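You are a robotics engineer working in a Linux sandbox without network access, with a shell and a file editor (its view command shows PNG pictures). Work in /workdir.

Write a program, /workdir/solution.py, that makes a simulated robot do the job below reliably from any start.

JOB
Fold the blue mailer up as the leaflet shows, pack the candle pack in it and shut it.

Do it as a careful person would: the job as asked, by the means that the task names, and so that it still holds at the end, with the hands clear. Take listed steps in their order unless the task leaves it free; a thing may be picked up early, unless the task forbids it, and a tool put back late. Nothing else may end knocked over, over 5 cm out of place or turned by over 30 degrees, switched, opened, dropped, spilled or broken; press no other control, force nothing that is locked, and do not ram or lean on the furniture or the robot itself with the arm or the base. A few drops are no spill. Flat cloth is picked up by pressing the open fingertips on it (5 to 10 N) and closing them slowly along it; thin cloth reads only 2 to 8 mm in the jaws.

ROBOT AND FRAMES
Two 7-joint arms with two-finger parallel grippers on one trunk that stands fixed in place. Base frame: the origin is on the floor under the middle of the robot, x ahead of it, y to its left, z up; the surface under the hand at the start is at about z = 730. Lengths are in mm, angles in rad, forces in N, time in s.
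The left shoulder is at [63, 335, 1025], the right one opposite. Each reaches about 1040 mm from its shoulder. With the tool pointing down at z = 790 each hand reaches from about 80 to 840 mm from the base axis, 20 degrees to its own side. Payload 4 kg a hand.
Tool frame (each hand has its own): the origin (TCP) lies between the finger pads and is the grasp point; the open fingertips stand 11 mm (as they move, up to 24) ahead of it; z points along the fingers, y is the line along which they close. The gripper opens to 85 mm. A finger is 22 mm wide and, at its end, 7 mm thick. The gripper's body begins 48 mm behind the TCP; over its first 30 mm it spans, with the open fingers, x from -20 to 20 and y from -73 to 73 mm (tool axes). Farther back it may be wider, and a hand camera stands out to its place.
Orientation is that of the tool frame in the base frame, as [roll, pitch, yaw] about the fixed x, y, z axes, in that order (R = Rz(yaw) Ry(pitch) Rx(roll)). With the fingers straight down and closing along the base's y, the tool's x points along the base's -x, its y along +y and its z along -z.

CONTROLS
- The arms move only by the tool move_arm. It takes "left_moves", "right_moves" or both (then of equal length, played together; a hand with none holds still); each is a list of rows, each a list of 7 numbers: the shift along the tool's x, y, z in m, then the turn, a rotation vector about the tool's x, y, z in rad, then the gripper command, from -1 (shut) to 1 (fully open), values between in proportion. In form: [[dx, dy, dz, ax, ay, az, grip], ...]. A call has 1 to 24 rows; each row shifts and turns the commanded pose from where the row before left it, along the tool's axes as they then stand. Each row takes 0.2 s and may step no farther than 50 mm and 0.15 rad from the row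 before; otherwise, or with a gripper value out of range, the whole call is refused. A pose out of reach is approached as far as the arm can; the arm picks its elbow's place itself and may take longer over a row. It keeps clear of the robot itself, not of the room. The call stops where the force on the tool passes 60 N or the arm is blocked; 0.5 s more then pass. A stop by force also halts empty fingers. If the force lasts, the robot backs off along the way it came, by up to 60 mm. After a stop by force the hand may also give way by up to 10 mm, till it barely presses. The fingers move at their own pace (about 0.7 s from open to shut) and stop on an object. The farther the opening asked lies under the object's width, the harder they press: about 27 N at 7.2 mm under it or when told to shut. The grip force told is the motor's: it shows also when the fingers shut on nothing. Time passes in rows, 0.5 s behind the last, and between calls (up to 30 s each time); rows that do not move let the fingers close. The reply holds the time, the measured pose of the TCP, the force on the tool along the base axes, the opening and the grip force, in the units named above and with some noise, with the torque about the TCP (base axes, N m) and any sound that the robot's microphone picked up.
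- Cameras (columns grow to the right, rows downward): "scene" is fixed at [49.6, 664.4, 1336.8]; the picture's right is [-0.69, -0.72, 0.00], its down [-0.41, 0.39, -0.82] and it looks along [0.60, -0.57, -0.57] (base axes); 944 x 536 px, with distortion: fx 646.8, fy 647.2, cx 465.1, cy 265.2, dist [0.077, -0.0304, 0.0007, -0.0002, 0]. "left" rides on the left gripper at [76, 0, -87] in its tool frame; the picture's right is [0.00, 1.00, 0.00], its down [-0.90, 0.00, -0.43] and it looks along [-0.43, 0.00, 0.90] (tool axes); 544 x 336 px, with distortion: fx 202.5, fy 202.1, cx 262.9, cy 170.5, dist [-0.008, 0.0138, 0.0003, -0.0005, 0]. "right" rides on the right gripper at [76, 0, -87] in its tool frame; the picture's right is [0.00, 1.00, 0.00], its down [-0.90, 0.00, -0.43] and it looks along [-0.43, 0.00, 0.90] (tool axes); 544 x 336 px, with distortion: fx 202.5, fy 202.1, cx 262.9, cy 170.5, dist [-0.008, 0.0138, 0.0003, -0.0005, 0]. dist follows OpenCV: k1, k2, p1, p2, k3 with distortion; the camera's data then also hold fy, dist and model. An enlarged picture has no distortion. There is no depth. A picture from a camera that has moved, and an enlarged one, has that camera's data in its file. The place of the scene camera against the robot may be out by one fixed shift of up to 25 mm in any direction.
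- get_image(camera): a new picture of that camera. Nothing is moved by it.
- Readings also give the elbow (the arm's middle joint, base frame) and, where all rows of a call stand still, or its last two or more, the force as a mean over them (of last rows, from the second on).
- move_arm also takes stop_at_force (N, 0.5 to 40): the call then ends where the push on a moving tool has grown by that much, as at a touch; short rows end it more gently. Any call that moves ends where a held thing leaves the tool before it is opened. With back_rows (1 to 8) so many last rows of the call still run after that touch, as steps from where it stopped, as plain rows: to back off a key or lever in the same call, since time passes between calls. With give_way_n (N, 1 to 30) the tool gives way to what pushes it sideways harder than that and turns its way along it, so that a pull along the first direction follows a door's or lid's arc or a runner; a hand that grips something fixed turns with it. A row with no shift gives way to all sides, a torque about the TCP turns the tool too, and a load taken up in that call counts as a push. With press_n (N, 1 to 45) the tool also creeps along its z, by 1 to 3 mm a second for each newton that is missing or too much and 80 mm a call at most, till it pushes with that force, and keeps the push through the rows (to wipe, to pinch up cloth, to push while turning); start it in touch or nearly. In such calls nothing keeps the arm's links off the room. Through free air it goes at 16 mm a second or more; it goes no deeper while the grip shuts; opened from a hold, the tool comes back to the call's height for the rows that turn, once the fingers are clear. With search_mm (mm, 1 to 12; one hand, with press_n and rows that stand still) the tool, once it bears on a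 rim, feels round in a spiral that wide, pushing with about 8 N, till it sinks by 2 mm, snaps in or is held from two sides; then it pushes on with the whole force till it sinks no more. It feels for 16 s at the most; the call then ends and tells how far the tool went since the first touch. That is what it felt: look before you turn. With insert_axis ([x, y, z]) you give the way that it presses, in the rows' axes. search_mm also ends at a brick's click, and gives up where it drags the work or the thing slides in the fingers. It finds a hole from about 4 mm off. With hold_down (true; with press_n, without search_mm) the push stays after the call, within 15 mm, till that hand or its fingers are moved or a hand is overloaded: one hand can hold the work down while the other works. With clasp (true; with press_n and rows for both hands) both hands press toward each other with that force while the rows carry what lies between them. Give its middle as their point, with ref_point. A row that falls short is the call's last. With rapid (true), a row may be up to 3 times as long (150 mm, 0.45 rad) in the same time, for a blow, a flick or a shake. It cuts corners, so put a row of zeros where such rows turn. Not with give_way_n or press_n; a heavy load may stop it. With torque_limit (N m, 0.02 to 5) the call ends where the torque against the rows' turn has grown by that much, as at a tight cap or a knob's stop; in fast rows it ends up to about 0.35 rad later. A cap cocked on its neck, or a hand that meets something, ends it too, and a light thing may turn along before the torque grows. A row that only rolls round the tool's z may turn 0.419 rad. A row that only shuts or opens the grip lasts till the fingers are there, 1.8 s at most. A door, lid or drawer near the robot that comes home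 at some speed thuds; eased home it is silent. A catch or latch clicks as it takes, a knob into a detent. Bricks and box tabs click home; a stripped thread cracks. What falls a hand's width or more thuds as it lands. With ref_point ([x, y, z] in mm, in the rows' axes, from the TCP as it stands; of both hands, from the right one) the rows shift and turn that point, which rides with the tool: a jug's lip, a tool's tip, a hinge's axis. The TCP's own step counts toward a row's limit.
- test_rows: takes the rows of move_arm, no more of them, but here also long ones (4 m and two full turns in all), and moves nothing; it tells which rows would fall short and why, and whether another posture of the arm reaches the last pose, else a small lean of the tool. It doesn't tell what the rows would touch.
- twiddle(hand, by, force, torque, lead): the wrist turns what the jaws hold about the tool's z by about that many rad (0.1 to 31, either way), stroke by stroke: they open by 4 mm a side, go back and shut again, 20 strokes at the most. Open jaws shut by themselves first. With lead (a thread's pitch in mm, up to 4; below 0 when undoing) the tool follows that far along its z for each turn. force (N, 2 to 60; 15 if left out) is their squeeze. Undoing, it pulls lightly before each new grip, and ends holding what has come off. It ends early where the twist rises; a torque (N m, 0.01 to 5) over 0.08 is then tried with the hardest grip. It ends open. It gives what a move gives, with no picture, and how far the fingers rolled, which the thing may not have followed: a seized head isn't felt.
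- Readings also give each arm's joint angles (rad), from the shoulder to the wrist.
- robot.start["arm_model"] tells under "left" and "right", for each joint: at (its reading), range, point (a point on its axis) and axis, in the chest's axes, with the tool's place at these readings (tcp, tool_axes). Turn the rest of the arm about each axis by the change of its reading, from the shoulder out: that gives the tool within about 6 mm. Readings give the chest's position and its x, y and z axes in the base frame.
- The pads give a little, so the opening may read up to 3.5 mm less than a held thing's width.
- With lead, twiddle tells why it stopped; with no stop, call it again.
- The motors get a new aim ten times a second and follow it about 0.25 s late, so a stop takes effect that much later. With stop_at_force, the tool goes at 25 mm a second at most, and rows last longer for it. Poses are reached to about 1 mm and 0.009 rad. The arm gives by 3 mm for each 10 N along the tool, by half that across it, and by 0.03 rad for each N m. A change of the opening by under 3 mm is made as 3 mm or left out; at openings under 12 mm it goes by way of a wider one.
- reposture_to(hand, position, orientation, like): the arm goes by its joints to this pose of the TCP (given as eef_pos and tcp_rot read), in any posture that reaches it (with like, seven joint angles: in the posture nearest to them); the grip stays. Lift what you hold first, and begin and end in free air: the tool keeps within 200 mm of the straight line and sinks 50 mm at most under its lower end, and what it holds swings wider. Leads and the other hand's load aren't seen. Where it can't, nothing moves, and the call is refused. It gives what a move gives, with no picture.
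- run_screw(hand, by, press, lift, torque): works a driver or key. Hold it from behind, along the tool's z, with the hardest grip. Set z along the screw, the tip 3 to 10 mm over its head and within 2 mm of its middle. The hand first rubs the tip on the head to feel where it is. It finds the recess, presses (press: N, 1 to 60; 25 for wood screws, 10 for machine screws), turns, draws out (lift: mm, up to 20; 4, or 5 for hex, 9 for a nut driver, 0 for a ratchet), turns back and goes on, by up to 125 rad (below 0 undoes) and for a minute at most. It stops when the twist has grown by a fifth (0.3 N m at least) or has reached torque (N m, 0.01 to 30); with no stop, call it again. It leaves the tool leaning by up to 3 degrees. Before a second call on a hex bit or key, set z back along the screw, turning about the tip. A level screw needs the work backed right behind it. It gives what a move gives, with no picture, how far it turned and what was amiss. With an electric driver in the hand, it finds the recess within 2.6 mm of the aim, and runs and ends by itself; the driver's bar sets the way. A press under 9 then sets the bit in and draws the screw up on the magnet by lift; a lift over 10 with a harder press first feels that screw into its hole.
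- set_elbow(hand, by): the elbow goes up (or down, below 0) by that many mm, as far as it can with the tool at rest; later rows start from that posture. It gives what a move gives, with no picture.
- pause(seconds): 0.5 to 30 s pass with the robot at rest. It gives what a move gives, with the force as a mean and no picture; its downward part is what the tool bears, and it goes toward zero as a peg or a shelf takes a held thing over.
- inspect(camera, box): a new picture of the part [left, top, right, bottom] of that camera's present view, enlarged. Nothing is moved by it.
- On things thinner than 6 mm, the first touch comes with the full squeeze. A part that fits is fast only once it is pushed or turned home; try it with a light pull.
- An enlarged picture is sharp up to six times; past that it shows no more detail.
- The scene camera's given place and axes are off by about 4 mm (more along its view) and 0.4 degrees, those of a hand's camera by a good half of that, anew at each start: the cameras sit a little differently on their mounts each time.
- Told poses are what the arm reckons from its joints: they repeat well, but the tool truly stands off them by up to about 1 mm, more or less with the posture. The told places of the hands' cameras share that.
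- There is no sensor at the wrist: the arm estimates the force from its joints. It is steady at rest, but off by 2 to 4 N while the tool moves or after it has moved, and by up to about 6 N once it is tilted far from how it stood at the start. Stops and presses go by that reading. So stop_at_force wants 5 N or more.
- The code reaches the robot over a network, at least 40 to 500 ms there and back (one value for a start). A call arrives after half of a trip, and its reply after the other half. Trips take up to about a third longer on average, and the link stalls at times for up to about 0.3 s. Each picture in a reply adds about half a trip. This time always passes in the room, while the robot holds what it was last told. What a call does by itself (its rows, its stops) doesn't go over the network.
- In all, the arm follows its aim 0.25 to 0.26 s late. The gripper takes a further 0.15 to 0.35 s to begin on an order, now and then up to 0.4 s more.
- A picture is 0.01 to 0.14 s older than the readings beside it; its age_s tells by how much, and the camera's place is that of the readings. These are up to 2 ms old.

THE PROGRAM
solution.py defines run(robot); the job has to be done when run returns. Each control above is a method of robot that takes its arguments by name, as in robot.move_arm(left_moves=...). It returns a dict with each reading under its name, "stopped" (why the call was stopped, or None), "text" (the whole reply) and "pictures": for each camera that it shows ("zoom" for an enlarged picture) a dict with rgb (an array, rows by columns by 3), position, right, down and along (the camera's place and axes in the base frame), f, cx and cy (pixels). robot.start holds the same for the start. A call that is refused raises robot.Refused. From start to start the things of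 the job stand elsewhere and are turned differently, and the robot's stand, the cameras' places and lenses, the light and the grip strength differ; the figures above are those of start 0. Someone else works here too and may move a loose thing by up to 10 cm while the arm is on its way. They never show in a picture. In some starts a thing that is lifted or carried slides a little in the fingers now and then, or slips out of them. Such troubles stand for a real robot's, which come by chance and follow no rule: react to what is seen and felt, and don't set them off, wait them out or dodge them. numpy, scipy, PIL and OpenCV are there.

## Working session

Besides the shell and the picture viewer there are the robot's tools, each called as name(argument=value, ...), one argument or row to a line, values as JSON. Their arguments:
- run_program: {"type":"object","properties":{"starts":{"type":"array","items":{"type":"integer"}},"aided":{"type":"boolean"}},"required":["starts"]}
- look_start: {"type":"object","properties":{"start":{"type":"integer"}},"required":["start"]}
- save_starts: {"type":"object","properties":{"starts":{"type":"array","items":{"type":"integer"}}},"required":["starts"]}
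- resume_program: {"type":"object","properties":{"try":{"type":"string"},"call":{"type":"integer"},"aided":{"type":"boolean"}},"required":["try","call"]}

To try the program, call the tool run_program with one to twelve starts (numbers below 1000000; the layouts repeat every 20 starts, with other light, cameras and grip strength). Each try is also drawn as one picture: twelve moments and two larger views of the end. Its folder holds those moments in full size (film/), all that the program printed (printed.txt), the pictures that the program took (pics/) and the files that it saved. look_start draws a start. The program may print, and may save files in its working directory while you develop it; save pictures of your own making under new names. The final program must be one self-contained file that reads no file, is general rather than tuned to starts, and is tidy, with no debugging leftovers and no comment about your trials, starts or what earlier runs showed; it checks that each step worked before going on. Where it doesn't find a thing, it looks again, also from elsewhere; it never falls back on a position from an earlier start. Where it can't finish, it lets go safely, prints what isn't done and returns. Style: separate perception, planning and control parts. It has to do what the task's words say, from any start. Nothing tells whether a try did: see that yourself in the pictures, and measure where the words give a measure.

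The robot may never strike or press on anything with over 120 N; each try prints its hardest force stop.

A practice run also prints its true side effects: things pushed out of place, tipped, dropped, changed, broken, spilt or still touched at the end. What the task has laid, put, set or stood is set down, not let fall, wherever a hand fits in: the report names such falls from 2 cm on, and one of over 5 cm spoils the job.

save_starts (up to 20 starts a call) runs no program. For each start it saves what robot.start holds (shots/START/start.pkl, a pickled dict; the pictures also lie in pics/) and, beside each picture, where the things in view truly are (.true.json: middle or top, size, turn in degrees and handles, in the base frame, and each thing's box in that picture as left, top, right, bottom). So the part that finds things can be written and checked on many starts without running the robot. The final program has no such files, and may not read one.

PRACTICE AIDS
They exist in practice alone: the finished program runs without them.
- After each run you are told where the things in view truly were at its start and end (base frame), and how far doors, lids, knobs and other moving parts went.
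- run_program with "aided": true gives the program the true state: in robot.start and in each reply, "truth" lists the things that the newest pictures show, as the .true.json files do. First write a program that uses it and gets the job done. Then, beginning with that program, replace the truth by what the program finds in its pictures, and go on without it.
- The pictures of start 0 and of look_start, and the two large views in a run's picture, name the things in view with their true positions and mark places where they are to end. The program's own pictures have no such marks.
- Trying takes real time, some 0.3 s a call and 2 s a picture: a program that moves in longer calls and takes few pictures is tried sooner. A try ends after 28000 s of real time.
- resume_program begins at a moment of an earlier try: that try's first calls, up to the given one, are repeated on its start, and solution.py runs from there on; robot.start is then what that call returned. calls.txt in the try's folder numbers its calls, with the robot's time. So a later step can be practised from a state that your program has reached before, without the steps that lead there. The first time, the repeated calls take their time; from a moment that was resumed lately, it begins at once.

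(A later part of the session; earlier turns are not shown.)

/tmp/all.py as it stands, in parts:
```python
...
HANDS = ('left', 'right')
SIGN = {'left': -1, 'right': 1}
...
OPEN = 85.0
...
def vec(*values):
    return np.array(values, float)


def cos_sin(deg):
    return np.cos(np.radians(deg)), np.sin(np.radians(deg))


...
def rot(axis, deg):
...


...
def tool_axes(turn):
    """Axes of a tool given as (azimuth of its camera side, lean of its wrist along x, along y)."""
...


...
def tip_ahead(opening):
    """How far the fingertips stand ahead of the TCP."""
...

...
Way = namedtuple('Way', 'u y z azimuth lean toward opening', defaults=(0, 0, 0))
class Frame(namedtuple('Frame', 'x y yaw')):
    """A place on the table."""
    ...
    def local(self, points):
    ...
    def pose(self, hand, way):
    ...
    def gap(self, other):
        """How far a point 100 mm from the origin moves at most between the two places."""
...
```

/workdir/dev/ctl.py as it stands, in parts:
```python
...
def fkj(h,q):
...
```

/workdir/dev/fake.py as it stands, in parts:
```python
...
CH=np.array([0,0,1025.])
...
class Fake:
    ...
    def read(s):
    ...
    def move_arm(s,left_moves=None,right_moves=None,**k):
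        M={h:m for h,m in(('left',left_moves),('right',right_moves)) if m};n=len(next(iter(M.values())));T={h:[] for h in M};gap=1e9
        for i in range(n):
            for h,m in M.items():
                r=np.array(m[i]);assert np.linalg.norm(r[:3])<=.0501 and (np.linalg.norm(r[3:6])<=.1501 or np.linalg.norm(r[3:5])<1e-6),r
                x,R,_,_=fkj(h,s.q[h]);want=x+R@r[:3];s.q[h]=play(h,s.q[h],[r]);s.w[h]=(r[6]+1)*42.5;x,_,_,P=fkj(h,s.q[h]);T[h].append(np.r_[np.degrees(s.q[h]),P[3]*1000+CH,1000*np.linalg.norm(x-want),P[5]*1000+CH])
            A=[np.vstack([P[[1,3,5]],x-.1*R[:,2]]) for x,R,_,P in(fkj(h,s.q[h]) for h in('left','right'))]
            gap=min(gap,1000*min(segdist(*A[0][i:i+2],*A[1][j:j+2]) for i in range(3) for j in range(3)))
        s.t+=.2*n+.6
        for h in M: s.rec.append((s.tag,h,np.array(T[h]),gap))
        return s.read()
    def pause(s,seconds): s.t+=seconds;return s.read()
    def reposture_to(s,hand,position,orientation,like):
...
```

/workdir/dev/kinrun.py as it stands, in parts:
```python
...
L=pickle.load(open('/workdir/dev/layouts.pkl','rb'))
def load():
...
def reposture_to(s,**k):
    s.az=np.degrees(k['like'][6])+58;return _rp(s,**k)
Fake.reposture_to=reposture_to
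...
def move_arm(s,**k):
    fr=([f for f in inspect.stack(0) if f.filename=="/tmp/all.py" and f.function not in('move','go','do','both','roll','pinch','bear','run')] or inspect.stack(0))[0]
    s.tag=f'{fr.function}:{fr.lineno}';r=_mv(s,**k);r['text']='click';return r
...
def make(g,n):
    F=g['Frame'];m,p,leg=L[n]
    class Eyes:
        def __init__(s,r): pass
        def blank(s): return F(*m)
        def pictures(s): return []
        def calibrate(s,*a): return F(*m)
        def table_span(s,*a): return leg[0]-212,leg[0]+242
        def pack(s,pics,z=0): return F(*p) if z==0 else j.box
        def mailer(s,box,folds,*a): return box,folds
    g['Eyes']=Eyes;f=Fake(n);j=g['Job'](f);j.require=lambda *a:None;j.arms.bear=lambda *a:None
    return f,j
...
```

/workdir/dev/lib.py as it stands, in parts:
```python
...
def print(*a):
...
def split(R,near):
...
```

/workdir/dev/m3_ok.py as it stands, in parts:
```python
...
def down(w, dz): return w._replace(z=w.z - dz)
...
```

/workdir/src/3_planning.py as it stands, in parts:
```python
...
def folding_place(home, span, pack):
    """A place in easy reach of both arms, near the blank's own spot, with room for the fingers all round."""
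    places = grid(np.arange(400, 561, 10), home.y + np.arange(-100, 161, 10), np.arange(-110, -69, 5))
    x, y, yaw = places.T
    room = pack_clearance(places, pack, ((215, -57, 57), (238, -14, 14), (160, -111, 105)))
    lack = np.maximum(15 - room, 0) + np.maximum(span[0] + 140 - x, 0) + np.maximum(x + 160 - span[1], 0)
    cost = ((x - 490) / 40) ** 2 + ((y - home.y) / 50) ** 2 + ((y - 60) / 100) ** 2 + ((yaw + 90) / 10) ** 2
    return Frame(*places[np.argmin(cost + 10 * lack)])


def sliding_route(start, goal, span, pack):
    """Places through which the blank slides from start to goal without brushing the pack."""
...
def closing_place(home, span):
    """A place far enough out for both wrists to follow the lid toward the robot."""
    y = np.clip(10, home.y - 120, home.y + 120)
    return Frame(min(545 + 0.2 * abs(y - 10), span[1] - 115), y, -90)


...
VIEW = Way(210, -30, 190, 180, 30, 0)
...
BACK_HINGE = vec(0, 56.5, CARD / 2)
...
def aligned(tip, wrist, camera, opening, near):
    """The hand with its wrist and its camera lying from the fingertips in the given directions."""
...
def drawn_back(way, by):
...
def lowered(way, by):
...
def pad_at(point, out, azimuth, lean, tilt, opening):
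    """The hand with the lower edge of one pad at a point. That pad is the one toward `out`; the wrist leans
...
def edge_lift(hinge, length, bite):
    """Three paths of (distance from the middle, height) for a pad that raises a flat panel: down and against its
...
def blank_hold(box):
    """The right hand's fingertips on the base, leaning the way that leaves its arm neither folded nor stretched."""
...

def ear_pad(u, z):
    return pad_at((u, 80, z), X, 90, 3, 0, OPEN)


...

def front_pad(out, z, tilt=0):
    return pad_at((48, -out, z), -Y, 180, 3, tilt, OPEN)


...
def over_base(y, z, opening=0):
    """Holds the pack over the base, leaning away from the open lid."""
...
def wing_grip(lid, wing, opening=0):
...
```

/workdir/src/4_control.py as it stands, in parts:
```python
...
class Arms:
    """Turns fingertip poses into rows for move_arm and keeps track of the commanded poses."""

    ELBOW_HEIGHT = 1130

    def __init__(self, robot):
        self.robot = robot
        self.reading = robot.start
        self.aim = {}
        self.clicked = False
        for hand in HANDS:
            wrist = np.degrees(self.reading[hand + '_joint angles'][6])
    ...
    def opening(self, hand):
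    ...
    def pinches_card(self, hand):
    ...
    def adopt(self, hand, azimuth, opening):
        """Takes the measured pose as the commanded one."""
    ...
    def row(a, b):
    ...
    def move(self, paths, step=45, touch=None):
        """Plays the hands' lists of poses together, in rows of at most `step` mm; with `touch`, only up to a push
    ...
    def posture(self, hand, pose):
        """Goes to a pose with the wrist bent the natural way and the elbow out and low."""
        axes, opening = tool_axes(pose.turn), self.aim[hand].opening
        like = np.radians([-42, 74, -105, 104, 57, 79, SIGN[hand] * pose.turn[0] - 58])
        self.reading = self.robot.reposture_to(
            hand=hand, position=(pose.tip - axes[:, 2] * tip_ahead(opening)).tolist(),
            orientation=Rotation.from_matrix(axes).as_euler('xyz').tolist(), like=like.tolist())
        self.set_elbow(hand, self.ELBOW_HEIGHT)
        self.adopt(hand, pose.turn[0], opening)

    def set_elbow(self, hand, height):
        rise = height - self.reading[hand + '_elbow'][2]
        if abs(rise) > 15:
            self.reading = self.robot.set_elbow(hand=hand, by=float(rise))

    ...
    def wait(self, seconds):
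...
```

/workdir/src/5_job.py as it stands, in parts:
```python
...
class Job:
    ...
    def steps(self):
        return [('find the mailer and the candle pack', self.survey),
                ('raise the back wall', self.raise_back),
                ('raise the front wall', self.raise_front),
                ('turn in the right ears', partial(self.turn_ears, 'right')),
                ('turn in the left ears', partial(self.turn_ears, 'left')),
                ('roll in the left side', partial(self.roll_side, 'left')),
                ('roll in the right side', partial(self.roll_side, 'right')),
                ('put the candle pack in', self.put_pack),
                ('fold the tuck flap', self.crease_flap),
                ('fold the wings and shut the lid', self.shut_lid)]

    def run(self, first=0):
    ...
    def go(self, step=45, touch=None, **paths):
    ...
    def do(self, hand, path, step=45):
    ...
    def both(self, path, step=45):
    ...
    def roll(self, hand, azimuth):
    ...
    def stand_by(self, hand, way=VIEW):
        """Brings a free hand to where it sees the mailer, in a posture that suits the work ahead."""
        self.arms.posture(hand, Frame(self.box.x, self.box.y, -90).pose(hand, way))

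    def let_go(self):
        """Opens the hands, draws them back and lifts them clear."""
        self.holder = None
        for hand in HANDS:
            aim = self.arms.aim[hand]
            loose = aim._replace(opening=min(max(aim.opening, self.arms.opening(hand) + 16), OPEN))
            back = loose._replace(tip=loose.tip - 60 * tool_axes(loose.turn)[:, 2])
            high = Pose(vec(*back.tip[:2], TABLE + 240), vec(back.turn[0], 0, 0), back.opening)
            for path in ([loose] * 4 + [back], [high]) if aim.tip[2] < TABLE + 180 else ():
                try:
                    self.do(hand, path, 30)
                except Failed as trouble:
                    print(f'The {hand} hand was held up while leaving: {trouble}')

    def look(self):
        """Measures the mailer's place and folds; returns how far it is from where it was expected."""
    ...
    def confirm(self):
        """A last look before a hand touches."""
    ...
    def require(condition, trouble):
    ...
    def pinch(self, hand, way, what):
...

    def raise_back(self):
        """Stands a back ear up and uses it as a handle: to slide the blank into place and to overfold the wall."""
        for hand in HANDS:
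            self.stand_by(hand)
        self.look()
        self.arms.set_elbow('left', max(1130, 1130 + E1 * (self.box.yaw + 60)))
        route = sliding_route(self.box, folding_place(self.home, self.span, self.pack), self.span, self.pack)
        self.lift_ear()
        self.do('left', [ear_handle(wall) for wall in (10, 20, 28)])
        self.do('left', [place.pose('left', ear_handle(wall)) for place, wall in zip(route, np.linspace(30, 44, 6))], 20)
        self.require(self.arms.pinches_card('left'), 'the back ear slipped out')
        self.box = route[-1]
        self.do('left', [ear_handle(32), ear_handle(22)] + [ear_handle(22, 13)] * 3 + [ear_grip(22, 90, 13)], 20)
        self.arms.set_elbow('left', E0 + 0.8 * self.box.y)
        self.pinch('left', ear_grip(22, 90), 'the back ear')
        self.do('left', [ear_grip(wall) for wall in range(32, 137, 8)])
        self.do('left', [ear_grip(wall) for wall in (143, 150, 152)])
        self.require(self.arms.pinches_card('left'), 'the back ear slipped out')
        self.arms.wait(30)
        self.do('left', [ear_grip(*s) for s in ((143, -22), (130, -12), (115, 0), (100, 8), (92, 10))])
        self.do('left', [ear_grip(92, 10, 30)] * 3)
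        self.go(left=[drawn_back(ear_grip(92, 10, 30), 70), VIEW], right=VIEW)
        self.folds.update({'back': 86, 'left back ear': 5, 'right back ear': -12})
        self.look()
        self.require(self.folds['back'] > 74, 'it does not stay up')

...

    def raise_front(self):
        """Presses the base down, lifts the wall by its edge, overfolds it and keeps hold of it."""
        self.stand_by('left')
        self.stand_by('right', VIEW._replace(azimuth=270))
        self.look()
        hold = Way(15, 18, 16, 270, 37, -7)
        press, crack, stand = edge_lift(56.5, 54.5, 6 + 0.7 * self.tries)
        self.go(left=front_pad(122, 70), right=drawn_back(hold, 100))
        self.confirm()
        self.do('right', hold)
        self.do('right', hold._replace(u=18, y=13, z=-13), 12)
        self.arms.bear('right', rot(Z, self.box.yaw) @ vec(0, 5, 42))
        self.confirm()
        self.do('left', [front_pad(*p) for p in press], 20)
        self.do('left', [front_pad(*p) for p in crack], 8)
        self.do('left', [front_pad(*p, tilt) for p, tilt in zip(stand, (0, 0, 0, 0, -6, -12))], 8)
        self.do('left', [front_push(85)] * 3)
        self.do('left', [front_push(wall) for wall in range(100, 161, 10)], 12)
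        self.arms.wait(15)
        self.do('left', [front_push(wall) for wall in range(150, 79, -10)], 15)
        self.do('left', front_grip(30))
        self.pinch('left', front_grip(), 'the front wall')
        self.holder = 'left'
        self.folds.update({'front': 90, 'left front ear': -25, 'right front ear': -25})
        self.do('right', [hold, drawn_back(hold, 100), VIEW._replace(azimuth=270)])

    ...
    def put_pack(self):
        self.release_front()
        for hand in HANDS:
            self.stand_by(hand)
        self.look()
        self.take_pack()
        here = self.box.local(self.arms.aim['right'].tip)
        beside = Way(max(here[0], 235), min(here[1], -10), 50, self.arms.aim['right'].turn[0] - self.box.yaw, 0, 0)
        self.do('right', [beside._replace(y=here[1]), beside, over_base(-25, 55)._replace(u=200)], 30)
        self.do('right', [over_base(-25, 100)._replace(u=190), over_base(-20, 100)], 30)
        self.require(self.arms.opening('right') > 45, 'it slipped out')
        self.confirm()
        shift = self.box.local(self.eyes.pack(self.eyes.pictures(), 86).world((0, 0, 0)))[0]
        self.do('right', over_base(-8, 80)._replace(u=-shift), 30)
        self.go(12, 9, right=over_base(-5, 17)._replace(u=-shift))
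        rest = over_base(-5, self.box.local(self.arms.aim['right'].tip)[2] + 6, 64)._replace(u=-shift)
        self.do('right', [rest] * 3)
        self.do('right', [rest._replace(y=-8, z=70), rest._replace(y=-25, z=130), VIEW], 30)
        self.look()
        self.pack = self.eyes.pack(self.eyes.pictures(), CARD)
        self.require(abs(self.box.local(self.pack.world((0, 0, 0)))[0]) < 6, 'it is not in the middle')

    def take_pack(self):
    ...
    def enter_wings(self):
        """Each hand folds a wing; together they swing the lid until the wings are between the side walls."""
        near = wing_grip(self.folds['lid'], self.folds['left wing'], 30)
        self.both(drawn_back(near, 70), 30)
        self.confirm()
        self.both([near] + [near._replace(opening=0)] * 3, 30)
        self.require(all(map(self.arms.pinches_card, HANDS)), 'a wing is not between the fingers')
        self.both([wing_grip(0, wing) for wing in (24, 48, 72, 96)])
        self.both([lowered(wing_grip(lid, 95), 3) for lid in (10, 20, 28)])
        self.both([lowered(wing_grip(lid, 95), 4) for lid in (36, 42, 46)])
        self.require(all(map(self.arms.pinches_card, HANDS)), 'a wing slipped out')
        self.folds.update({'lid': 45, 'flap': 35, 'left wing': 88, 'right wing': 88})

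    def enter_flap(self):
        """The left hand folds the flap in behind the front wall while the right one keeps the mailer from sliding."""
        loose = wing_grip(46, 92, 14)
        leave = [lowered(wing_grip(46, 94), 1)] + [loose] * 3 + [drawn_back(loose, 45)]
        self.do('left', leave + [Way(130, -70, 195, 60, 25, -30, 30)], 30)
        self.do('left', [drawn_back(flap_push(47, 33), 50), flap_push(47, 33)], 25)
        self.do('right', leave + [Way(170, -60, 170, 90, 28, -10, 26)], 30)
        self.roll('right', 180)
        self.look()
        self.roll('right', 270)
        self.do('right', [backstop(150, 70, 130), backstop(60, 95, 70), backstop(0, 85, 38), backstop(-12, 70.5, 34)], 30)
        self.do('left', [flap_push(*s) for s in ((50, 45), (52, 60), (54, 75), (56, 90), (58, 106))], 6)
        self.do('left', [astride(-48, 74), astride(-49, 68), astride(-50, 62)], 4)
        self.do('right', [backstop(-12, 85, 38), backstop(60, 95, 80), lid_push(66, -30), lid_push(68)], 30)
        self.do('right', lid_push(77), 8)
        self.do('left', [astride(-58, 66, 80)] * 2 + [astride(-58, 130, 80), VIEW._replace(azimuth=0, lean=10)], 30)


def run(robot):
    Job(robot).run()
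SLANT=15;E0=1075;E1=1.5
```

```bash
cd /workdir && python3 - <<'E'
def sub(f,a,b,n=1):
    s=open(f).read(); assert s.count(a)>=1,(f,a); open(f,'w').write(s.replace(a,b) if n==0 else s.replace(a,b,n))
C='src/4_control.py';J='src/5_job.py';P='src/3_planning.py'
s=open(P).read()
a=s.index("def ear_pad(");b=s.index("def front_pad(")
s=s[:a]+'''def facing_robot(box, way):
    """The same grip with the left hand rolled half round, where the wrist could not turn to it otherwise."""
    return way._replace(azimuth=way.azimuth + 180) if box.yaw > -40 else way


def ear_pad(u, z):
    return pad_at((u, 80, z), X, 90, 3, 0, OPEN)


def ear_grip(wall, ear, slant, opening=0, off=0):
    """Pinches a back ear, with the wrist slanting toward the lid."""
    turn = rot(X, wall) @ rot(-Y, ear)
    c, s = cos_sin(slant)
    return aligned(BACK_HINGE + 92.4 * X + turn @ vec(21, 24, off), turn @ vec(c, s, 0), turn @ vec(-s, c, 0),
                   opening, 90 + wall)


def ear_swing(wall):
    """Swings the back wall by an ear, which unfolds as the wall rises, so that the wrist stays up."""
    return ear_grip(wall, np.interp(wall, (0, 55, 90, 130, 150), (60, 55, 20, -12, -29)), 38)


'''+s[b:]
s=s.replace("np.arange(400, 561, 10)","np.arange(400, 531, 10)")
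open(P,'w').write(s)
s=open(J).read()
a=s.index("    def raise_back(");b=s.index("    def raise_front(")
s=s[:a]+'''    def slide_blank(self):
        """Uses a back ear as a handle: lifts the lid off the table by it and slides the blank into place."""
        self.overview()
        self.pack = self.eyes.pack(self.eyes.pictures())
        route = sliding_route(self.box, folding_place(self.home, self.span, self.pack), self.span, self.pack)
        handle = lambda *pose, start=self.box: facing_robot(start, ear_grip(pose[0], pose[1], 15, *pose[2:]))
        self.take_ear(handle)
        self.do('left', [handle(wall, 90) for wall in np.linspace(self.folds['back'], 28, 4)[1:]])
        self.do('left', [place.pose('left', handle(wall, 90)) for place, wall in zip(route, range(30, 46, 3))], 20)
        self.require(self.arms.pinches_card('left'), 'the back ear slipped out')
        self.box = route[-1]
        self.do('left', [handle(35, 120), handle(22, 75)] + [handle(20, 65, 22)] * 3, 20)
        self.do('left', [drawn_back(handle(20, 65, 22), 110)])
        self.folds.update({'back': 18, 'left back ear': 58})
        self.overview()
        self.require(self.box.gap(route[-1]) < 20, 'it is not in its place')

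    def take_ear(self, grip):
        """Pinches the left back ear; one that lies flat is first stood up, with the blank held down."""
        wall, ear = self.folds['back'], self.folds['left back ear']
        if wall > 10 or ear > 30:
            self.arms.posture('left', self.box.pose('left', drawn_back(grip(wall, ear, 28), 130)))
            self.do('left', drawn_back(grip(wall, ear, 28), 65))
            self.confirm()
            self.do('left', grip(wall, ear, 28), 25)
            return self.pinch('left', grip(wall, ear), 'the back ear')
        hold, pad = blank_hold(self.box), lambda *at: facing_robot(self.box, ear_pad(*at))
        press, crack, stand = edge_lift(92.4, 53.1, 4.5 + 0.7 * self.tries)
        self.arms.posture('left', self.box.pose('left', pad(155, 150)))
        self.go(left=pad(155, 60), right=hold._replace(z=50))
        self.confirm()
        self.do('right', hold, 15)
        self.confirm()
        self.do('left', [pad(*p) for p in press], 20)
        self.do('left', [pad(*p) for p in crack], 8)
        self.do('left', [pad(*p) for p in stand], 8)
        self.do('left', grip(0, 90, OPEN, 40), 15)
        self.pinch('left', grip(0, 90), 'the back ear')
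        self.do('right', [drawn_back(hold, 40), self.square().pose('right', VIEW)])

    def raise_back(self):
        """Overfolds the wall by its ear and waits for the crease to set, so that it springs back to upright."""
        if self.tries:
            self.overview()
        self.take_ear(lambda *pose: ear_grip(pose[0], pose[1], 38, *pose[2:]))
        self.do('left', [ear_swing(wall) for wall in np.linspace(self.folds['back'], 56, 5)[1:]])
        self.arms.set_elbow('left', E0 + 0.8 * self.box.y)
        self.do('left', [ear_swing(wall) for wall in range(64, 137, 8)])
        self.do('left', [ear_swing(wall) for wall in (143, 150, 152)])
        self.require(self.arms.pinches_card('left'), 'the back ear slipped out')
        self.arms.wait(30)
        self.do('left', [ear_grip(*s, 38) for s in ((143, -22), (130, -12), (115, 0), (100, 8), (92, 10))])
        self.do('left', [ear_grip(92, 10, 38, 30)] * 3)
        self.do('left', [drawn_back(ear_grip(92, 10, 38, 30), 70), VIEW])
        self.folds.update({'back': 86, 'left back ear': 5, 'right back ear': -12})
        self.look()
        self.require(self.folds['back'] > 74, 'it does not stay up')

'''+s[b:]
s=s.replace("""                ('raise the back wall'""","""                ('slide the blank into reach', self.slide_blank),
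                ('raise the back wall'""")
s=s.replace("Frame(self.box.x, self.box.y, -90).pose(hand, way))\n","""self.square().pose(hand, way))

    def square(self):
        return self.box._replace(yaw=-90)

    def overview(self):
        for hand in HANDS:
            self.stand_by(hand)
        self.look()
""")
s=s.replace("""        for hand in HANDS:
            self.stand_by(hand)
        self.look()
        self.take_pack()""","""        self.overview()
        self.take_pack()""").replace("""        for hand in HANDS:
            self.stand_by(hand)
        self.look()
        self.require(self.folds['lid']""","""        self.overview()
        self.require(self.folds['lid']""")
s=s.replace("SLANT=15;E0=1075;E1=1.5","E0=1075")
open(J,'w').write(s)
sub('dev/kinrun.py',"('ely',","('elhi',T[:,9].max()-(1290 if h=='left' else 1500)),('ely',")
sub(C,"        self.reading = self.robot.reposture_to(","""        if np.abs(self.row(self.aim[hand], pose._replace(opening=opening))[:6]).max() < 0.01:
            return self.set_elbow(hand, self.ELBOW_HEIGHT)
        self.reading = self.robot.reposture_to(""")
E
export OMP_NUM_THREADS=1 OPENBLAS_NUM_THREADS=1; time python3 dev/scan.py
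```

```text
survey:639 l elhi 14:6
survey:639 l q6+ 19:3
slide_blank:653 l q6+ 3:4
slide_blank:656 l q6+ 0:1 3:4 6:0 9:1 12:2 13:1 14:1 16:1 17:0 18:1 19:4
turn_ears:737 l q6+ 8:1 19:9
turn_ears:737 l q4- 19:2
turn_ears:741 r q4+ 2:3 5:1
straighten_back:794 l q4- 2:2
crease_flap:864 r q5 0:25 1:25 2:25 3:25 4:25 5:25 6:25 7:22 8:25 9:22 10:25 11:24 12:25 13:24 14:25 15:25 16:23 17:25 18:25 19:20
crease_flap:866 r q5 0:13 1:13 2:13 3:13 4:13 5:13 6:13 7:11 8:13 9:11 10:13 11:13 12:13 13:13 14:13 15:13 16:12 17:13 18:13 19:10
enter_wings:893 l elhi 0:14 2:14 3:14 4:14 5:14 6:14 7:9 8:14 9:10 10:14 11:13 12:14 13:13 15:14 16:11 17:14 19:4
enter_flap:902 l elhi 0:70 1:44 2:70 3:70 4:70 5:70 6:70 7:58 8:70 9:60 10:70 11:67 12:70 13:67 14:44 15:70 16:62 17:70 18:44 19:50
enter_flap:902 l q4+ 7:2 9:1 16:0 19:4
enter_flap:903 l elhi 0:15 2:15 3:15 4:15 5:15 6:15 7:5 8:15 9:6 10:15 11:12 12:15 13:12 15:15 16:7 17:15 19:1
enter_flap:913 l elhi 0:37 1:19 2:37 3:37 4:37 5:37 6:37 7:31 8:37 9:32 10:37 11:35 12:37 13:35 14:19 15:37 16:33 17:37 18:19 19:28
t 545.9999999999998
postures 20.05 [ -42.   76. -108.  106.   59.   82.  -62.  -24.] [ -79.   60. -122.   24.   26.   33. -125. -170.] [  2.  87. -54. 131.  91. 116.  38.  78.]
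real	0m44.133s
user	1m22.081s
sys	0m0.452s
```

```bash
cd /workdir && python3 - <<'E'
def sub(f,a,b,n=1):
    s=open(f).read(); assert s.count(a)>=1,(f,a); open(f,'w').write(s.replace(a,b) if n==0 else s.replace(a,b,n))
C='src/4_control.py';J='src/5_job.py';P='src/3_planning.py'
sub(J,"handle(35, 120)","handle(35, 112)")
sub(J,"E0 + 0.8","1075 + 0.8");sub(J,"E0=1075\n","")
sub(P,"cost = ((x - 490) / 40) ** 2 +","cost = ((x - 490 + np.maximum(y - 100, 0) / 2) / 30) ** 2 +")
s=open(C).read()
a=s.index("        axes, opening = tool_axes(pose.turn)");b=s.index("    def set_elbow")
s=s[:a]+'''        aim, axes = self.aim[hand], tool_axes(pose.turn)
        if np.abs(pose.turn - aim.turn).max() < 30 and self.reading[hand + '_joint angles'][5] > 0.5:
            self.move({hand: [pose._replace(opening=aim.opening)]})
        else:
            like = np.radians([-42, 74, -105, 104, 57, 79, SIGN[hand] * pose.turn[0] - 60])
            self.reading = self.robot.reposture_to(
                hand=hand, position=(pose.tip - axes[:, 2] * tip_ahead(aim.opening)).tolist(),
                orientation=Rotation.from_matrix(axes).as_euler('xyz').tolist(), like=like.tolist())
            self.adopt(hand, pose.turn[0], aim.opening)
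        self.set_elbow(hand, self.ELBOW_HEIGHT)

'''+s[b:]
s=s.replace("abs(rise) > 15","abs(rise) > 25")
open(C,'w').write(s)
sub(J,"""        self.both([lowered(wing_grip(lid, 95), 3)""","""        for hand in HANDS:
            self.arms.set_elbow(hand, 1130)
        self.both([lowered(wing_grip(lid, 95), 3)""")
sub('dev/kinrun.py',"s.az=np.degrees(k['like'][6])+58","s.az=np.degrees(k['like'][6])+60")
sub('dev/kinrun.py',"'bear','run')","'bear','run','posture','stand_by','overview')")
E
export OMP_NUM_THREADS=1 OPENBLAS_NUM_THREADS=1; time python3 dev/scan.py
cat > /tmp/t2.py <<'E'
import sys; sys.path.insert(0,'/workdir/dev')
from kinrun import *
g=load()
for n in map(int,sys.argv[1].split(',')):
    f,j=make(g,n);j.run()
    for tag,h,T,gap in f.rec:
        if tag.split(':')[0] in sys.argv[2].split(','):
            for r in T[[len(T)//2,-1]] if len(T)>12 else T[-1:]: print('  ',tag,h[0],r[:7],r[7:10],r[11:])
E
python3 /tmp/t2.py 4 crease_flap,enter_wings,enter_flap,shut_lid
```

```text
survey:640 l elhi 1:10 2:12 6:13 14:24
survey:640 l q6+ 19:1
slide_blank:654 l q6+ 3:4
slide_blank:657 l q6+ 19:2
turn_ears:738 l q4+ 8:3 9:1 11:5 12:1 19:0
turn_ears:739 l q4+ 8:2 9:0 11:4 12:0
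turn_ears:741 l q4+ 8:0 11:2
turn_ears:742 r q4+ 2:3
straighten_back:795 l q4- 2:2
straighten_back:795 l elhi 8:4 11:8
crease_flap:865 r q5 0:25 1:25 2:25 3:25 4:25 5:25 6:25 7:22 8:25 9:22 10:25 11:24 12:25 13:24 14:25 15:25 16:23 17:25 18:25 19:21
crease_flap:867 r q5 0:13 1:13 2:13 3:13 4:13 5:13 6:13 7:11 8:13 9:11 10:13 11:13 12:13 13:13 14:13 15:13 16:12 17:13 18:13 19:10
enter_wings:897 l q6+ 0:1 1:2 2:1 3:1 4:1 5:1 6:1 7:1 8:1 9:1 10:1 11:1 12:1 13:1 14:2 15:1 16:1 17:1 18:2 19:1
enter_wings:897 r q6+ 0:0 1:2 2:0 3:0 4:0 5:0 6:0 8:0 10:0 12:0 14:1 15:0 17:0 18:2
enter_flap:905 l q6+ 0:6 1:7 2:6 3:6 4:6 5:6 6:6 7:7 8:6 9:7 10:6 11:6 12:6 13:6 14:7 15:6 16:7 17:6 18:7 19:7
enter_flap:905 l q4+ 7:1 9:1 19:4
enter_flap:906 l q7 0:4 1:5 2:4 3:4 4:4 5:4 6:4 8:4 10:4 11:2 12:4 13:2 14:5 15:4 16:0 17:4 18:5
enter_flap:907 r q6+ 0:5 1:6 2:5 3:5 4:5 5:5 6:5 7:2 8:5 9:2 10:5 11:4 12:5 13:4 14:6 15:5 16:3 17:5 18:6 19:0
enter_flap:912 l q7 0:5 1:6 2:5 3:5 4:5 5:5 6:5 8:5 9:0 10:5 11:3 12:5 13:3 14:6 15:5 16:1 17:5 18:6
enter_flap:913 l q7 0:2 1:4 2:2 3:2 4:2 5:2 6:2 8:2 10:2 11:1 12:2 13:1 14:4 15:2 17:2 18:4
enter_flap:916 l q7 0:3 1:5 2:3 3:3 4:3 5:3 6:3 8:3 10:3 11:2 12:3 13:2 14:5 15:3 17:3 18:5
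t 512.3999999999996
postures 17.65 [ -40.   76. -108.  103.   60.   83.  -59.  -35.] [ -79.   62. -119.   32.   34.   31. -176. -168.] [  7.  87. -60. 126.  91. 109.  39. 113.]
The mailer is folded, packed and shut.
   crease_flap:857 l [-27.  85. -90. 106.  79.  61.  13.] [ 426.  533. 1067.] [ 489.  225. 1064.]
   crease_flap:858 r [ -40.   85. -117.   96.   67.   89.   27.] [ 373. -608. 1066.] [ 515. -367. 1209.]
   crease_flap:861 l [-27.  86. -89. 106.  80.  61.  13.] [ 427.  533. 1063.] [ 489.  225. 1058.]
   crease_flap:863 r [-14.  73. -96.  71.  63.  79.  31.] [ 445. -439. 1155.] [ 603. -175. 1221.]
   crease_flap:864 r [-14.  73. -96.  71.  63.  80.  31.] [ 445. -440. 1156.] [ 603. -176. 1223.]
   crease_flap:865 r [-13.  77. -71. 134. 165.  85. -31.] [ 456. -431. 1126.] [ 314. -176. 1010.]
   crease_flap:867 r [-21.  65. -90.  96.  77.  58.  17.] [ 407. -479. 1211.] [ 491. -176. 1203.]
   crease_flap:869 r [ -44.   69. -105.   91.   51.   79.   37.] [ 333. -611. 1179.] [ 515. -367. 1259.]
   shut_lid:875 l [ -45.   75. -109.   93.   56.   83.   35.] [ 337.  626. 1139.] [ 515.  387. 1239.]
   shut_lid:875 r [ -44.   71. -104.   93.   52.   78.   37.] [ 335. -615. 1168.] [ 515. -367. 1239.]
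   enter_wings:889 l [-15.  67. -92.  68.  65.  94.  34.] [ 428.  443. 1196.] [ 603.  189. 1258.]
   enter_wings:889 r [-13.  68. -94.  67.  67.  95.  33.] [ 436. -426. 1187.] [ 603. -169. 1258.]
   enter_wings:891 l [-15.  72. -89.  73.  68.  87.  31.] [ 441.  447. 1160.] [ 603.  179. 1189.]
   enter_wings:891 r [-13.  74. -91.  72.  71.  89.  30.] [ 449. -431. 1151.] [ 603. -159. 1189.]
   enter_wings:893 l [ -6.  59. -72.  84.  64.  76. -77.] [ 413.  376. 1249.] [ 519.   86. 1189.]
   enter_wings:893 r [ -4.  61. -75.  82.  67.  79. -79.] [ 424. -363. 1233.] [ 519.  -66. 1189.]
   enter_wings:896 l [  -5.   75.  -88.  119.  110.   97. -119.] [ 463.  374. 1140.] [ 339.   87. 1100.]
   enter_wings:896 r [  -2.   75.  -88.  116.  110.   97. -119.] [ 464. -353. 1141.] [ 339.  -67. 1100.]
   enter_wings:897 l [   7.   80.  -72.  131.  130.  111. -142.] [ 472.  291. 1103.] [ 255.   87. 1002.]
   enter_wings:897 r [   9.   80.  -72.  128.  129.  110. -142.] [ 469. -272. 1106.] [ 255.  -67. 1002.]
   enter_flap:905 l [  -3.   74.  -92.  135.  114.  105. -139.] [ 461.  364. 1147.] [ 255.  132. 1099.]
   enter_flap:905 l [ -29.   81. -121.  114.   81.   92. -118.] [ 414.  547. 1095.] [ 405.  262. 1227.]
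   enter_flap:906 l [ -14.   84. -107.   90.   79.   84. -169.] [ 463.  443. 1073.] [ 522.  151. 1171.]
   enter_flap:907 r [   3.   74.  -85.  134.  117.  107. -137.] [ 463. -317. 1147.] [ 244. -104. 1072.]
   enter_flap:907 r [ -37.   86. -117.  108.   74.   86.  -76.] [ 388. -591. 1063.] [ 458. -314. 1195.]
   enter_flap:908 r [ -32.   92. -125.  108.   79.   96.   11.] [ 407. -568. 1015.] [ 458. -314. 1195.]
   enter_flap:910 r [ -28.   96. -132.  108.   83.  103.  100.] [ 421. -543.  982.] [ 458. -314. 1195.]
   enter_flap:911 r [ -12.  100. -129.   53.   83.  103.  136.] [ 462. -434.  956.] [ 711. -293. 1086.]
   enter_flap:911 r [  -2.  105. -126.   52.   87.   93.  133.] [ 467. -363.  921.] [ 699. -176. 1020.]
   enter_flap:912 l [ -14.   87. -105.   93.   82.   81. -170.] [ 463.  448. 1053.] [ 518.  151. 1140.]
   enter_flap:912 l [ -14.   90. -103.   91.   84.   80. -167.] [ 464.  447. 1034.] [ 533.  151. 1113.]
   enter_flap:913 l [ -15.   91. -102.   92.   86.   79. -167.] [ 464.  449. 1022.] [ 530.  151. 1094.]
   enter_flap:914 r [ -13.  102. -123.   89.   90.   98.  107.] [ 458. -441.  945.] [ 561. -199. 1118.]
   enter_flap:915 r [ -14.  103. -123.   90.   91.   97.  107.] [ 455. -443.  934.] [ 555. -199. 1105.]
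   enter_flap:916 l [ -18.   83. -108.   91.   77.   88. -166.] [ 452.  473. 1086.] [ 524.  184. 1186.]
   enter_flap:916 l [ -31.   76. -111.   92.   70.  101. -158.] [ 403.  549. 1135.] [ 515.  278. 1249.]
   shut_lid:879 r [ -15.  106. -121.   92.   93.   96.  108.] [ 448. -447.  912.] [ 552. -199. 1076.]
   shut_lid:881 r [ -21.  100. -127.   95.   85.  102.  107.] [ 442. -493.  958.] [ 537. -267. 1154.]
   shut_lid:881 r [ -31.   96. -134.   96.   78.  107.  111.] [ 410. -560.  984.] [ 515. -367. 1209.]
real	0m46.894s
user	1m27.620s
sys	0m0.525s
```

```bash
cd /workdir && python3 - <<'E'
def sub(f,a,b,n=1):
    s=open(f).read(); assert s.count(a)>=1,(f,a); open(f,'w').write(s.replace(a,b) if n==0 else s.replace(a,b,n))
C='src/4_control.py';J='src/5_job.py';P='src/3_planning.py'
sub(J,"self.arms.set_elbow(hand, 1130)","self.arms.set_elbow(hand, 1185)")
sub(J,"        self.roll('right', 270)\n","        self.roll('right', 270)\n        self.arms.set_elbow('right', 1160)\n")
sub('dev/fake.py',"P[5]*1000+CH])","P[5]*1000+CH,*s.room(h)])")
sub('dev/fake.py',"    def pause(","""    def room(s,h):
        x,R,_,P=fkj(h,s.q[h]);x=x*1000+CH;P=P*1000+CH;lx,ly=s.leg;w=s.w[h]/2
        B=[(P[3]+(P[5]-P[3])*k,48) for k in np.linspace(0,1,5)]+[(x-R[:,2]*d,46) for d in(110,160,210,260)]+[(x+R@v,r) for v,r in(((0,w+10,-45),22),((0,-w-10,-45),22),((0,w,15),10),((0,-w,15),10),((80,30,-95),22),((80,-30,-95),22))]
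        C=np.array([b[0] for b in B]);r=np.array([b[1] for b in B])
        leg=(np.linalg.norm(C-np.clip(C,(lx-6,ly-6,730),(lx+141,ly+6,861)),axis=1)-r).min()
        t=np.clip((C[:,0]-lx-242)*.454+(C[:,2]-730)*.891,0,304);leaf=(np.hypot(C[:,0]-lx-242-t*.454,C[:,2]-730-t*.891)*np.sign(lx+242+t*.454-C[:,0]+1e3*(t==304))-r).min()
        return leg,leaf
    def pause(""")
sub('dev/kinrun.py',"f=Fake(n);","f=Fake(n);f.leg=leg;")
sub('dev/kinrun.py',"('ely',","('leg',35-T[:,14].min()),('leaf',25-T[:,15].min()),('elzR',(980-T[:,9].min())*(h=='right')),('ely',")
E
export OMP_NUM_THREADS=1 OPENBLAS_NUM_THREADS=1; time python3 dev/scan.py
```

```text
survey:640 l elhi 1:10 2:12 6:13 14:24
survey:640 l q6+ 19:1
slide_blank:654 l q6+ 3:4
slide_blank:657 l q6+ 19:2
take_ear:668 l leaf 1:31 14:26 18:13
take_ear:670 l leaf 1:31 14:29 18:13
take_ear:671 l leaf 1:31 14:29 18:13
take_ear:675 r elzR 5:9
take_ear:677 r elzR 2:41 3:4 5:49 8:30 10:39 19:4
take_ear:684 r elzR 2:18 5:28 8:8 10:19
raise_back:691 l leaf 1:19 14:17 18:1
turn_ears:738 r elzR 0:22 1:32 2:14 3:5 4:17 5:9 6:28 7:19 8:35 9:31 10:5 11:38 12:31 13:22 14:6 15:18 16:27 17:18 18:41 19:45
turn_ears:738 l leaf 1:9
turn_ears:738 r leg 7:14
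turn_ears:738 l q4+ 8:3 9:1 11:5 12:1 19:0
turn_ears:739 r leg 0:15 2:16 7:37
turn_ears:739 r elzR 0:40 1:43 2:29 3:33 4:36 5:16 6:40 7:38 8:51 9:48 10:20 11:54 12:48 13:40 14:19 15:37 16:44 17:37 18:50 19:53
turn_ears:739 l q4+ 8:2 9:0 11:4 12:0
turn_ears:741 l q4+ 8:0 11:2
turn_ears:742 r q4+ 2:3
crease_side:772 r leg 0:5 2:6
crease_side:773 r leg 0:10 2:10
straighten_back:795 l q4- 2:2
straighten_back:795 l elhi 8:4 11:8
tuck_side:804 r leg 0:3 2:4
take_pack:845 r leg 2:20 8:14 12:3 13:15
take_pack:849 r leg 2:20 8:14 12:3 13:15
take_pack:849 r leaf 14:6
crease_flap:865 r q5 0:25 1:25 2:25 3:25 4:25 5:25 6:25 7:22 8:25 9:22 10:25 11:24 12:25 13:24 14:25 15:25 16:23 17:25 18:25 19:21
crease_flap:867 r q5 0:13 1:13 2:13 3:13 4:13 5:13 6:13 7:11 8:13 9:11 10:13 11:13 12:13 13:13 14:13 15:13 16:12 17:13 18:13 19:10
enter_flap:905 l q4+ 7:2 9:1 16:0 19:4
enter_flap:912 r leg 0:17 7:19 8:8 11:12 12:17
enter_flap:912 r leaf 1:10 14:10 18:10
enter_flap:913 l q7 1:1 14:1 18:1
enter_flap:915 r leaf 1:10 14:10 18:10
enter_flap:917 l q7 1:0 14:0 18:0
t 514.3999999999996
postures 18.6 [ -40.   76. -108.  103.   60.   82.  -58.  -33.] [ -79.   62. -119.   32.   34.   31. -174. -168.] [  3.  87. -60. 126.  91. 109.  39. 142.]
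real	0m51.504s
user	1m34.677s
sys	0m0.490s
```

```bash
cd /workdir && python3 - <<'E'
def sub(f,a,b,n=1):
    s=open(f).read(); assert s.count(a)>=1,(f,a); open(f,'w').write(s.replace(a,b) if n==0 else s.replace(a,b,n))
C='src/4_control.py';J='src/5_job.py';P='src/3_planning.py'
sub(J,"self.arms.set_elbow('right', 1160)","self.arms.set_elbow('right', 1200)")
sub(J,"self.arms.set_elbow(hand, 1185)","self.arms.set_elbow(hand, 1195)")
sub(C,"ELBOW_HEIGHT = 1130","ELBOW_HEIGHT = {'left': 1130, 'right': 1175}")
sub(C,"self.ELBOW_HEIGHT)","self.ELBOW_HEIGHT[hand])")
sub(P,"x + 160 - span[1]","x + 190 - span[1]")
sub(P,"np.maximum(y - 100, 0) / 2)","np.maximum(y - 150, 0) / 2)")
E
export OMP_NUM_THREADS=1 OPENBLAS_NUM_THREADS=1; time python3 dev/scan.py
cat > /tmp/t3.py <<'E'
import sys; sys.path.insert(0,'/workdir/dev')
from kinrun import *
g=load();F=g['Frame']
for n in range(20):
    m,p,leg=L[n];sp=(leg[0]-212,leg[0]+242);b=g['folding_place'](F(*m),sp,F(*p));r=g['sliding_route'](F(*m),b,sp,F(*p))
    print(n,np.array(m),np.array(b),'pack',b.local((p[0],p[1],0))[:2],round((p[2]-b.yaw+90)%180-90),'legs u',round(b.y-leg[1]),'mid',np.array(r[2])-(np.array(m)+b)/2,np.array(g['closing_place'](F(*m),sp)))
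E
python3 /tmp/t3.py
```

```text
survey:640 l elhi 1:10 2:12 6:13 14:24
survey:640 l q6+ 19:1
slide_blank:654 l q6+ 3:4
slide_blank:657 l q6+ 19:1
take_ear:668 l leaf 1:22 14:8 18:13
take_ear:670 l leaf 1:22 14:11 18:13
take_ear:671 l leaf 1:22 14:11 18:13
take_ear:677 r elzR 5:3
raise_back:691 l leaf 1:10 18:1
turn_ears:738 r elzR 0:3 1:7 4:3 5:9 6:7 7:1 8:5 9:3 11:5 12:2 13:2 14:8 15:3 16:2 17:3 18:6 19:4
turn_ears:738 l leaf 1:1
turn_ears:738 r leg 7:7
turn_ears:738 l q6+ 8:0
turn_ears:739 r leg 0:15 2:16 7:28
turn_ears:739 r elzR 0:12 1:9 3:11 4:15 5:16 6:10 7:10 8:6 9:8 11:6 12:9 13:12 14:20 15:13 16:10 17:13 18:6 19:4
turn_ears:742 r q4+ 2:3
crease_side:772 r leg 0:10 2:6
crease_side:773 r leg 0:15 2:10
straighten_back:795 l q4- 2:2
tuck_side:804 r leg 0:8 2:4
tuck_side:805 r leg 0:1
take_pack:845 r leg 2:20 8:14 12:3 13:15
take_pack:849 r leg 2:20 8:14 12:3 13:15
take_pack:849 r leaf 14:6
crease_flap:865 r q5 0:25 1:25 2:25 3:25 4:25 5:25 6:25 7:22 8:25 9:22 10:25 11:24 12:25 13:24 14:25 15:25 16:23 17:25 18:25 19:20
crease_flap:867 r q5 0:14 1:14 2:14 3:14 4:14 5:14 6:14 7:11 8:14 9:12 10:14 11:14 12:14 13:14 14:14 15:14 16:12 17:14 18:14 19:10
enter_flap:905 l q4+ 7:2 9:1 16:0 19:4
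enter_flap:912 r leg 0:17 7:19 8:8 11:12 12:17
enter_flap:912 r leaf 1:10 14:10 18:10
enter_flap:915 r leaf 1:10 14:10 18:10
t 505.9999999999997
postures 16.35 [ -45.   76. -103.   99.   51.   83.  -51.   28.] [ -79.   60. -118.   32.   34.   30. -173. -168.] [  7.  87. -57. 127.  91. 111.  39. 174.]
0 [ 413.  125. -102.] [490. 115. -90.] pack [204. 136.] -21 legs u 330 mid [0. 0. 0.] [545.  10. -90.]
1 [354.  77. -82.] [460. 117. -95.] pack [291. 110.] 37 legs u 432 mid [0. 0. 0.] [537.  10. -90.]
2 [374. -99. -76.] [470. -29. -95.] pack [236. 118.] -67 legs u 336 mid [-20.   0. -10.] [545.  10. -90.]
3 [426.  18.   6.] [500. 128. -85.] pack [279. -28.] 80 legs u 443 mid [0. 0. 0.] [545.  10. -90.]
4 [478. 100. -66.] [490.  90. -90.] pack [280. 154.] 84 legs u 405 mid [0. 0. 0.] [545.  10. -90.]
5 [389.  23. -71.] [480.  63. -95.] pack [276. 127.] 49 legs u 428 mid [0. 0. 0.] [545.  10. -90.]
6 [347.  83. -77.] [480. 103. -95.] pack [217. 114.] -42 legs u 368 mid [0. 0. 0.] [545.  10. -90.]
7 [472. 178. -68.] [490. 148. -90.] pack [176. 214.] -20 legs u 313 mid [0. 0. 0.] [555.  58. -90.]
8 [402. 126. -71.] [470. 166. -95.] pack [284.  17.] -70 legs u 381 mid [0. 0. 0.] [545.  10. -90.]
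9 [481. 173. -90.] [470. 163. -90.] pack [238. 147.] -4 legs u 378 mid [0. 0. 0.] [554.  53. -90.]
10 [415.  37. -75.] [490.  37. -90.] pack [266. 142.] 49 legs u 402 mid [0. 0. 0.] [545.  10. -90.]
11 [432. 143. -58.] [460. 173. -95.] pack [264. 112.] -88 legs u 388 mid [0. 0. 9.] [548.  23. -90.]
12 [ 456.  127. -124.] [480. 157. -90.] pack [287. -28.] -82 legs u 372 mid [0. 0. 0.] [545.  10. -90.]
13 [381. 143. -96.] [490. 123. -90.] pack [293.  -1.] -70 legs u 388 mid [0. 0. 0.] [548.  23. -90.]
14 [345.  44. -81.] [460.  44. -90.] pack [282. 132.] 11 legs u 409 mid [0. 0. 0.] [537.  10. -90.]
15 [474. 124. -74.] [490. 114. -90.] pack [241. 181.] 22 legs u 379 mid [0. 0. 0.] [545.  10. -90.]
16 [391. 165. -96.] [490. 145. -90.] pack [274.  79.] -26 legs u 410 mid [0. 0. 0.] [552.  45. -90.]
17 [427. 119. -90.] [490. 109. -90.] pack [301.  91.] 65 legs u 424 mid [0. 0. 0.] [545.  10. -90.]
18 [355. 127. -79.] [450. 157. -95.] pack [269.  86.] -15 legs u 422 mid [0. 0. 0.] [537.  10. -90.]
19 [505. 204.   8.] [440. 204. -95.] pack [203. 159.] -75 legs u 419 mid [-20.  40. -52.] [560.  84. -90.]
real	0m49.070s
user	1m28.911s
sys	0m0.411s
```

```bash
cd /workdir && python3 - <<'E'
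def sub(f,a,b,n=1):
    s=open(f).read(); assert s.count(a)>=1,(f,a); open(f,'w').write(s.replace(a,b) if n==0 else s.replace(a,b,n))
C='src/4_control.py';J='src/5_job.py';P='src/3_planning.py'
sub(P,"home.y + np.arange(-100, 161, 10)","home.y + np.arange(0, 161, 10)")
sub(P,"((y - home.y) / 50) ** 2","((y - home.y) / 70) ** 2")
sub(P,"near the blank's own spot, with room for the fingers all round.","at or left of the blank's own spot, with room for the fingers.")
sub(P,"np.clip(10, home.y - 120, home.y + 120)","np.clip(10, home.y - 90, home.y + 140)")
sub(P,"545 + 0.2 * abs","545 + 0.3 * abs")
sub(P,"x + 190 - span[1]","x + 200 - span[1]")
s=open(J).read()
a=s.index("        here = self.box.local(self.arms.aim['right'].tip)");b=s.index("        self.require(self.arms.opening('right') > 45, 'it slipped out')")
s=s[:a]+'''        u, y, _ = self.box.local(self.arms.aim['right'].tip)
        lifted = Way(max(u, 215), y - 30, 160, self.arms.aim['right'].turn[0] - self.box.yaw)
        self.do('right', [lifted, over_base(-25, 160)._replace(u=235), over_base(-25, 110)._replace(u=150),
                          over_base(-20, 100)], 30)
'''+s[b:]
open(J,'w').write(s)
E
export OMP_NUM_THREADS=1 OPENBLAS_NUM_THREADS=1; time python3 dev/scan.py
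```

```text
survey:640 l elhi 1:10 2:12 6:13 14:24
survey:640 l q6+ 19:1
slide_blank:654 l q6+ 3:4
slide_blank:657 l q6+ 19:1
take_ear:668 l leaf 18:13
take_ear:670 l leaf 1:2 14:2 18:13
take_ear:671 l leaf 1:2 14:2 18:13
take_ear:677 r elzR 5:3
raise_back:691 l leaf 18:1
turn_ears:738 r elzR 0:2 1:6 4:3 5:9 6:7 7:0 8:5 9:3 11:5 12:2 13:2 14:9 15:2 16:2 17:2 18:5 19:4
turn_ears:738 l q4+ 1:3 14:1
turn_ears:738 l q6+ 8:0
turn_ears:739 r leg 0:10 2:0 7:8
turn_ears:739 r elzR 0:12 1:11 3:11 4:14 5:16 6:10 7:7 8:6 9:7 11:6 12:9 13:10 14:19 15:12 16:8 17:12 18:6 19:4
turn_ears:739 l q4+ 1:2 14:0
turn_ears:742 r q4+ 14:0
turn_ears:742 l q4+ 14:1
crease_side:772 r leg 0:2
crease_side:773 r leg 0:6 2:5
straighten_back:795 l elhi 1:3
straighten_back:795 l q4- 2:1
tuck_side:804 r leg 0:0
take_pack:845 r leg 2:20 8:14 12:3 13:15
take_pack:849 r leg 2:20 8:14 12:3 13:15
take_pack:849 r leaf 14:6
crease_flap:865 r q5 0:23 1:25 2:25 3:25 4:25 5:25 6:25 7:20 8:23 9:20 10:25 11:22 12:23 13:22 14:25 15:24 16:21 17:24 18:23 19:18
crease_flap:867 r q5 0:13 1:14 2:14 3:14 4:14 5:14 6:14 7:10 8:13 9:10 10:14 11:12 12:13 13:12 14:14 15:13 16:11 17:13 18:12 19:8
enter_flap:905 l q4+ 7:4 9:3 11:0 13:0 16:3 18:1 19:6
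enter_flap:912 r leg 0:5 7:3 12:4
enter_flap:912 r leaf 1:10 14:10 18:10
enter_flap:912 r q4- 19:7
enter_flap:915 r leaf 1:10 14:10 18:10
enter_flap:915 r q4- 19:12
t 505.19999999999965
postures 16.3 [ -44.   76. -103.   98.   52.   83.  -51.   29.] [ -79.   60. -118.   32.   34.   30. -174. -168.] [ 13.  85. -57. 127.  91. 111.  41. 174.]
real	0m58.032s
user	1m44.059s
sys	0m0.542s
```

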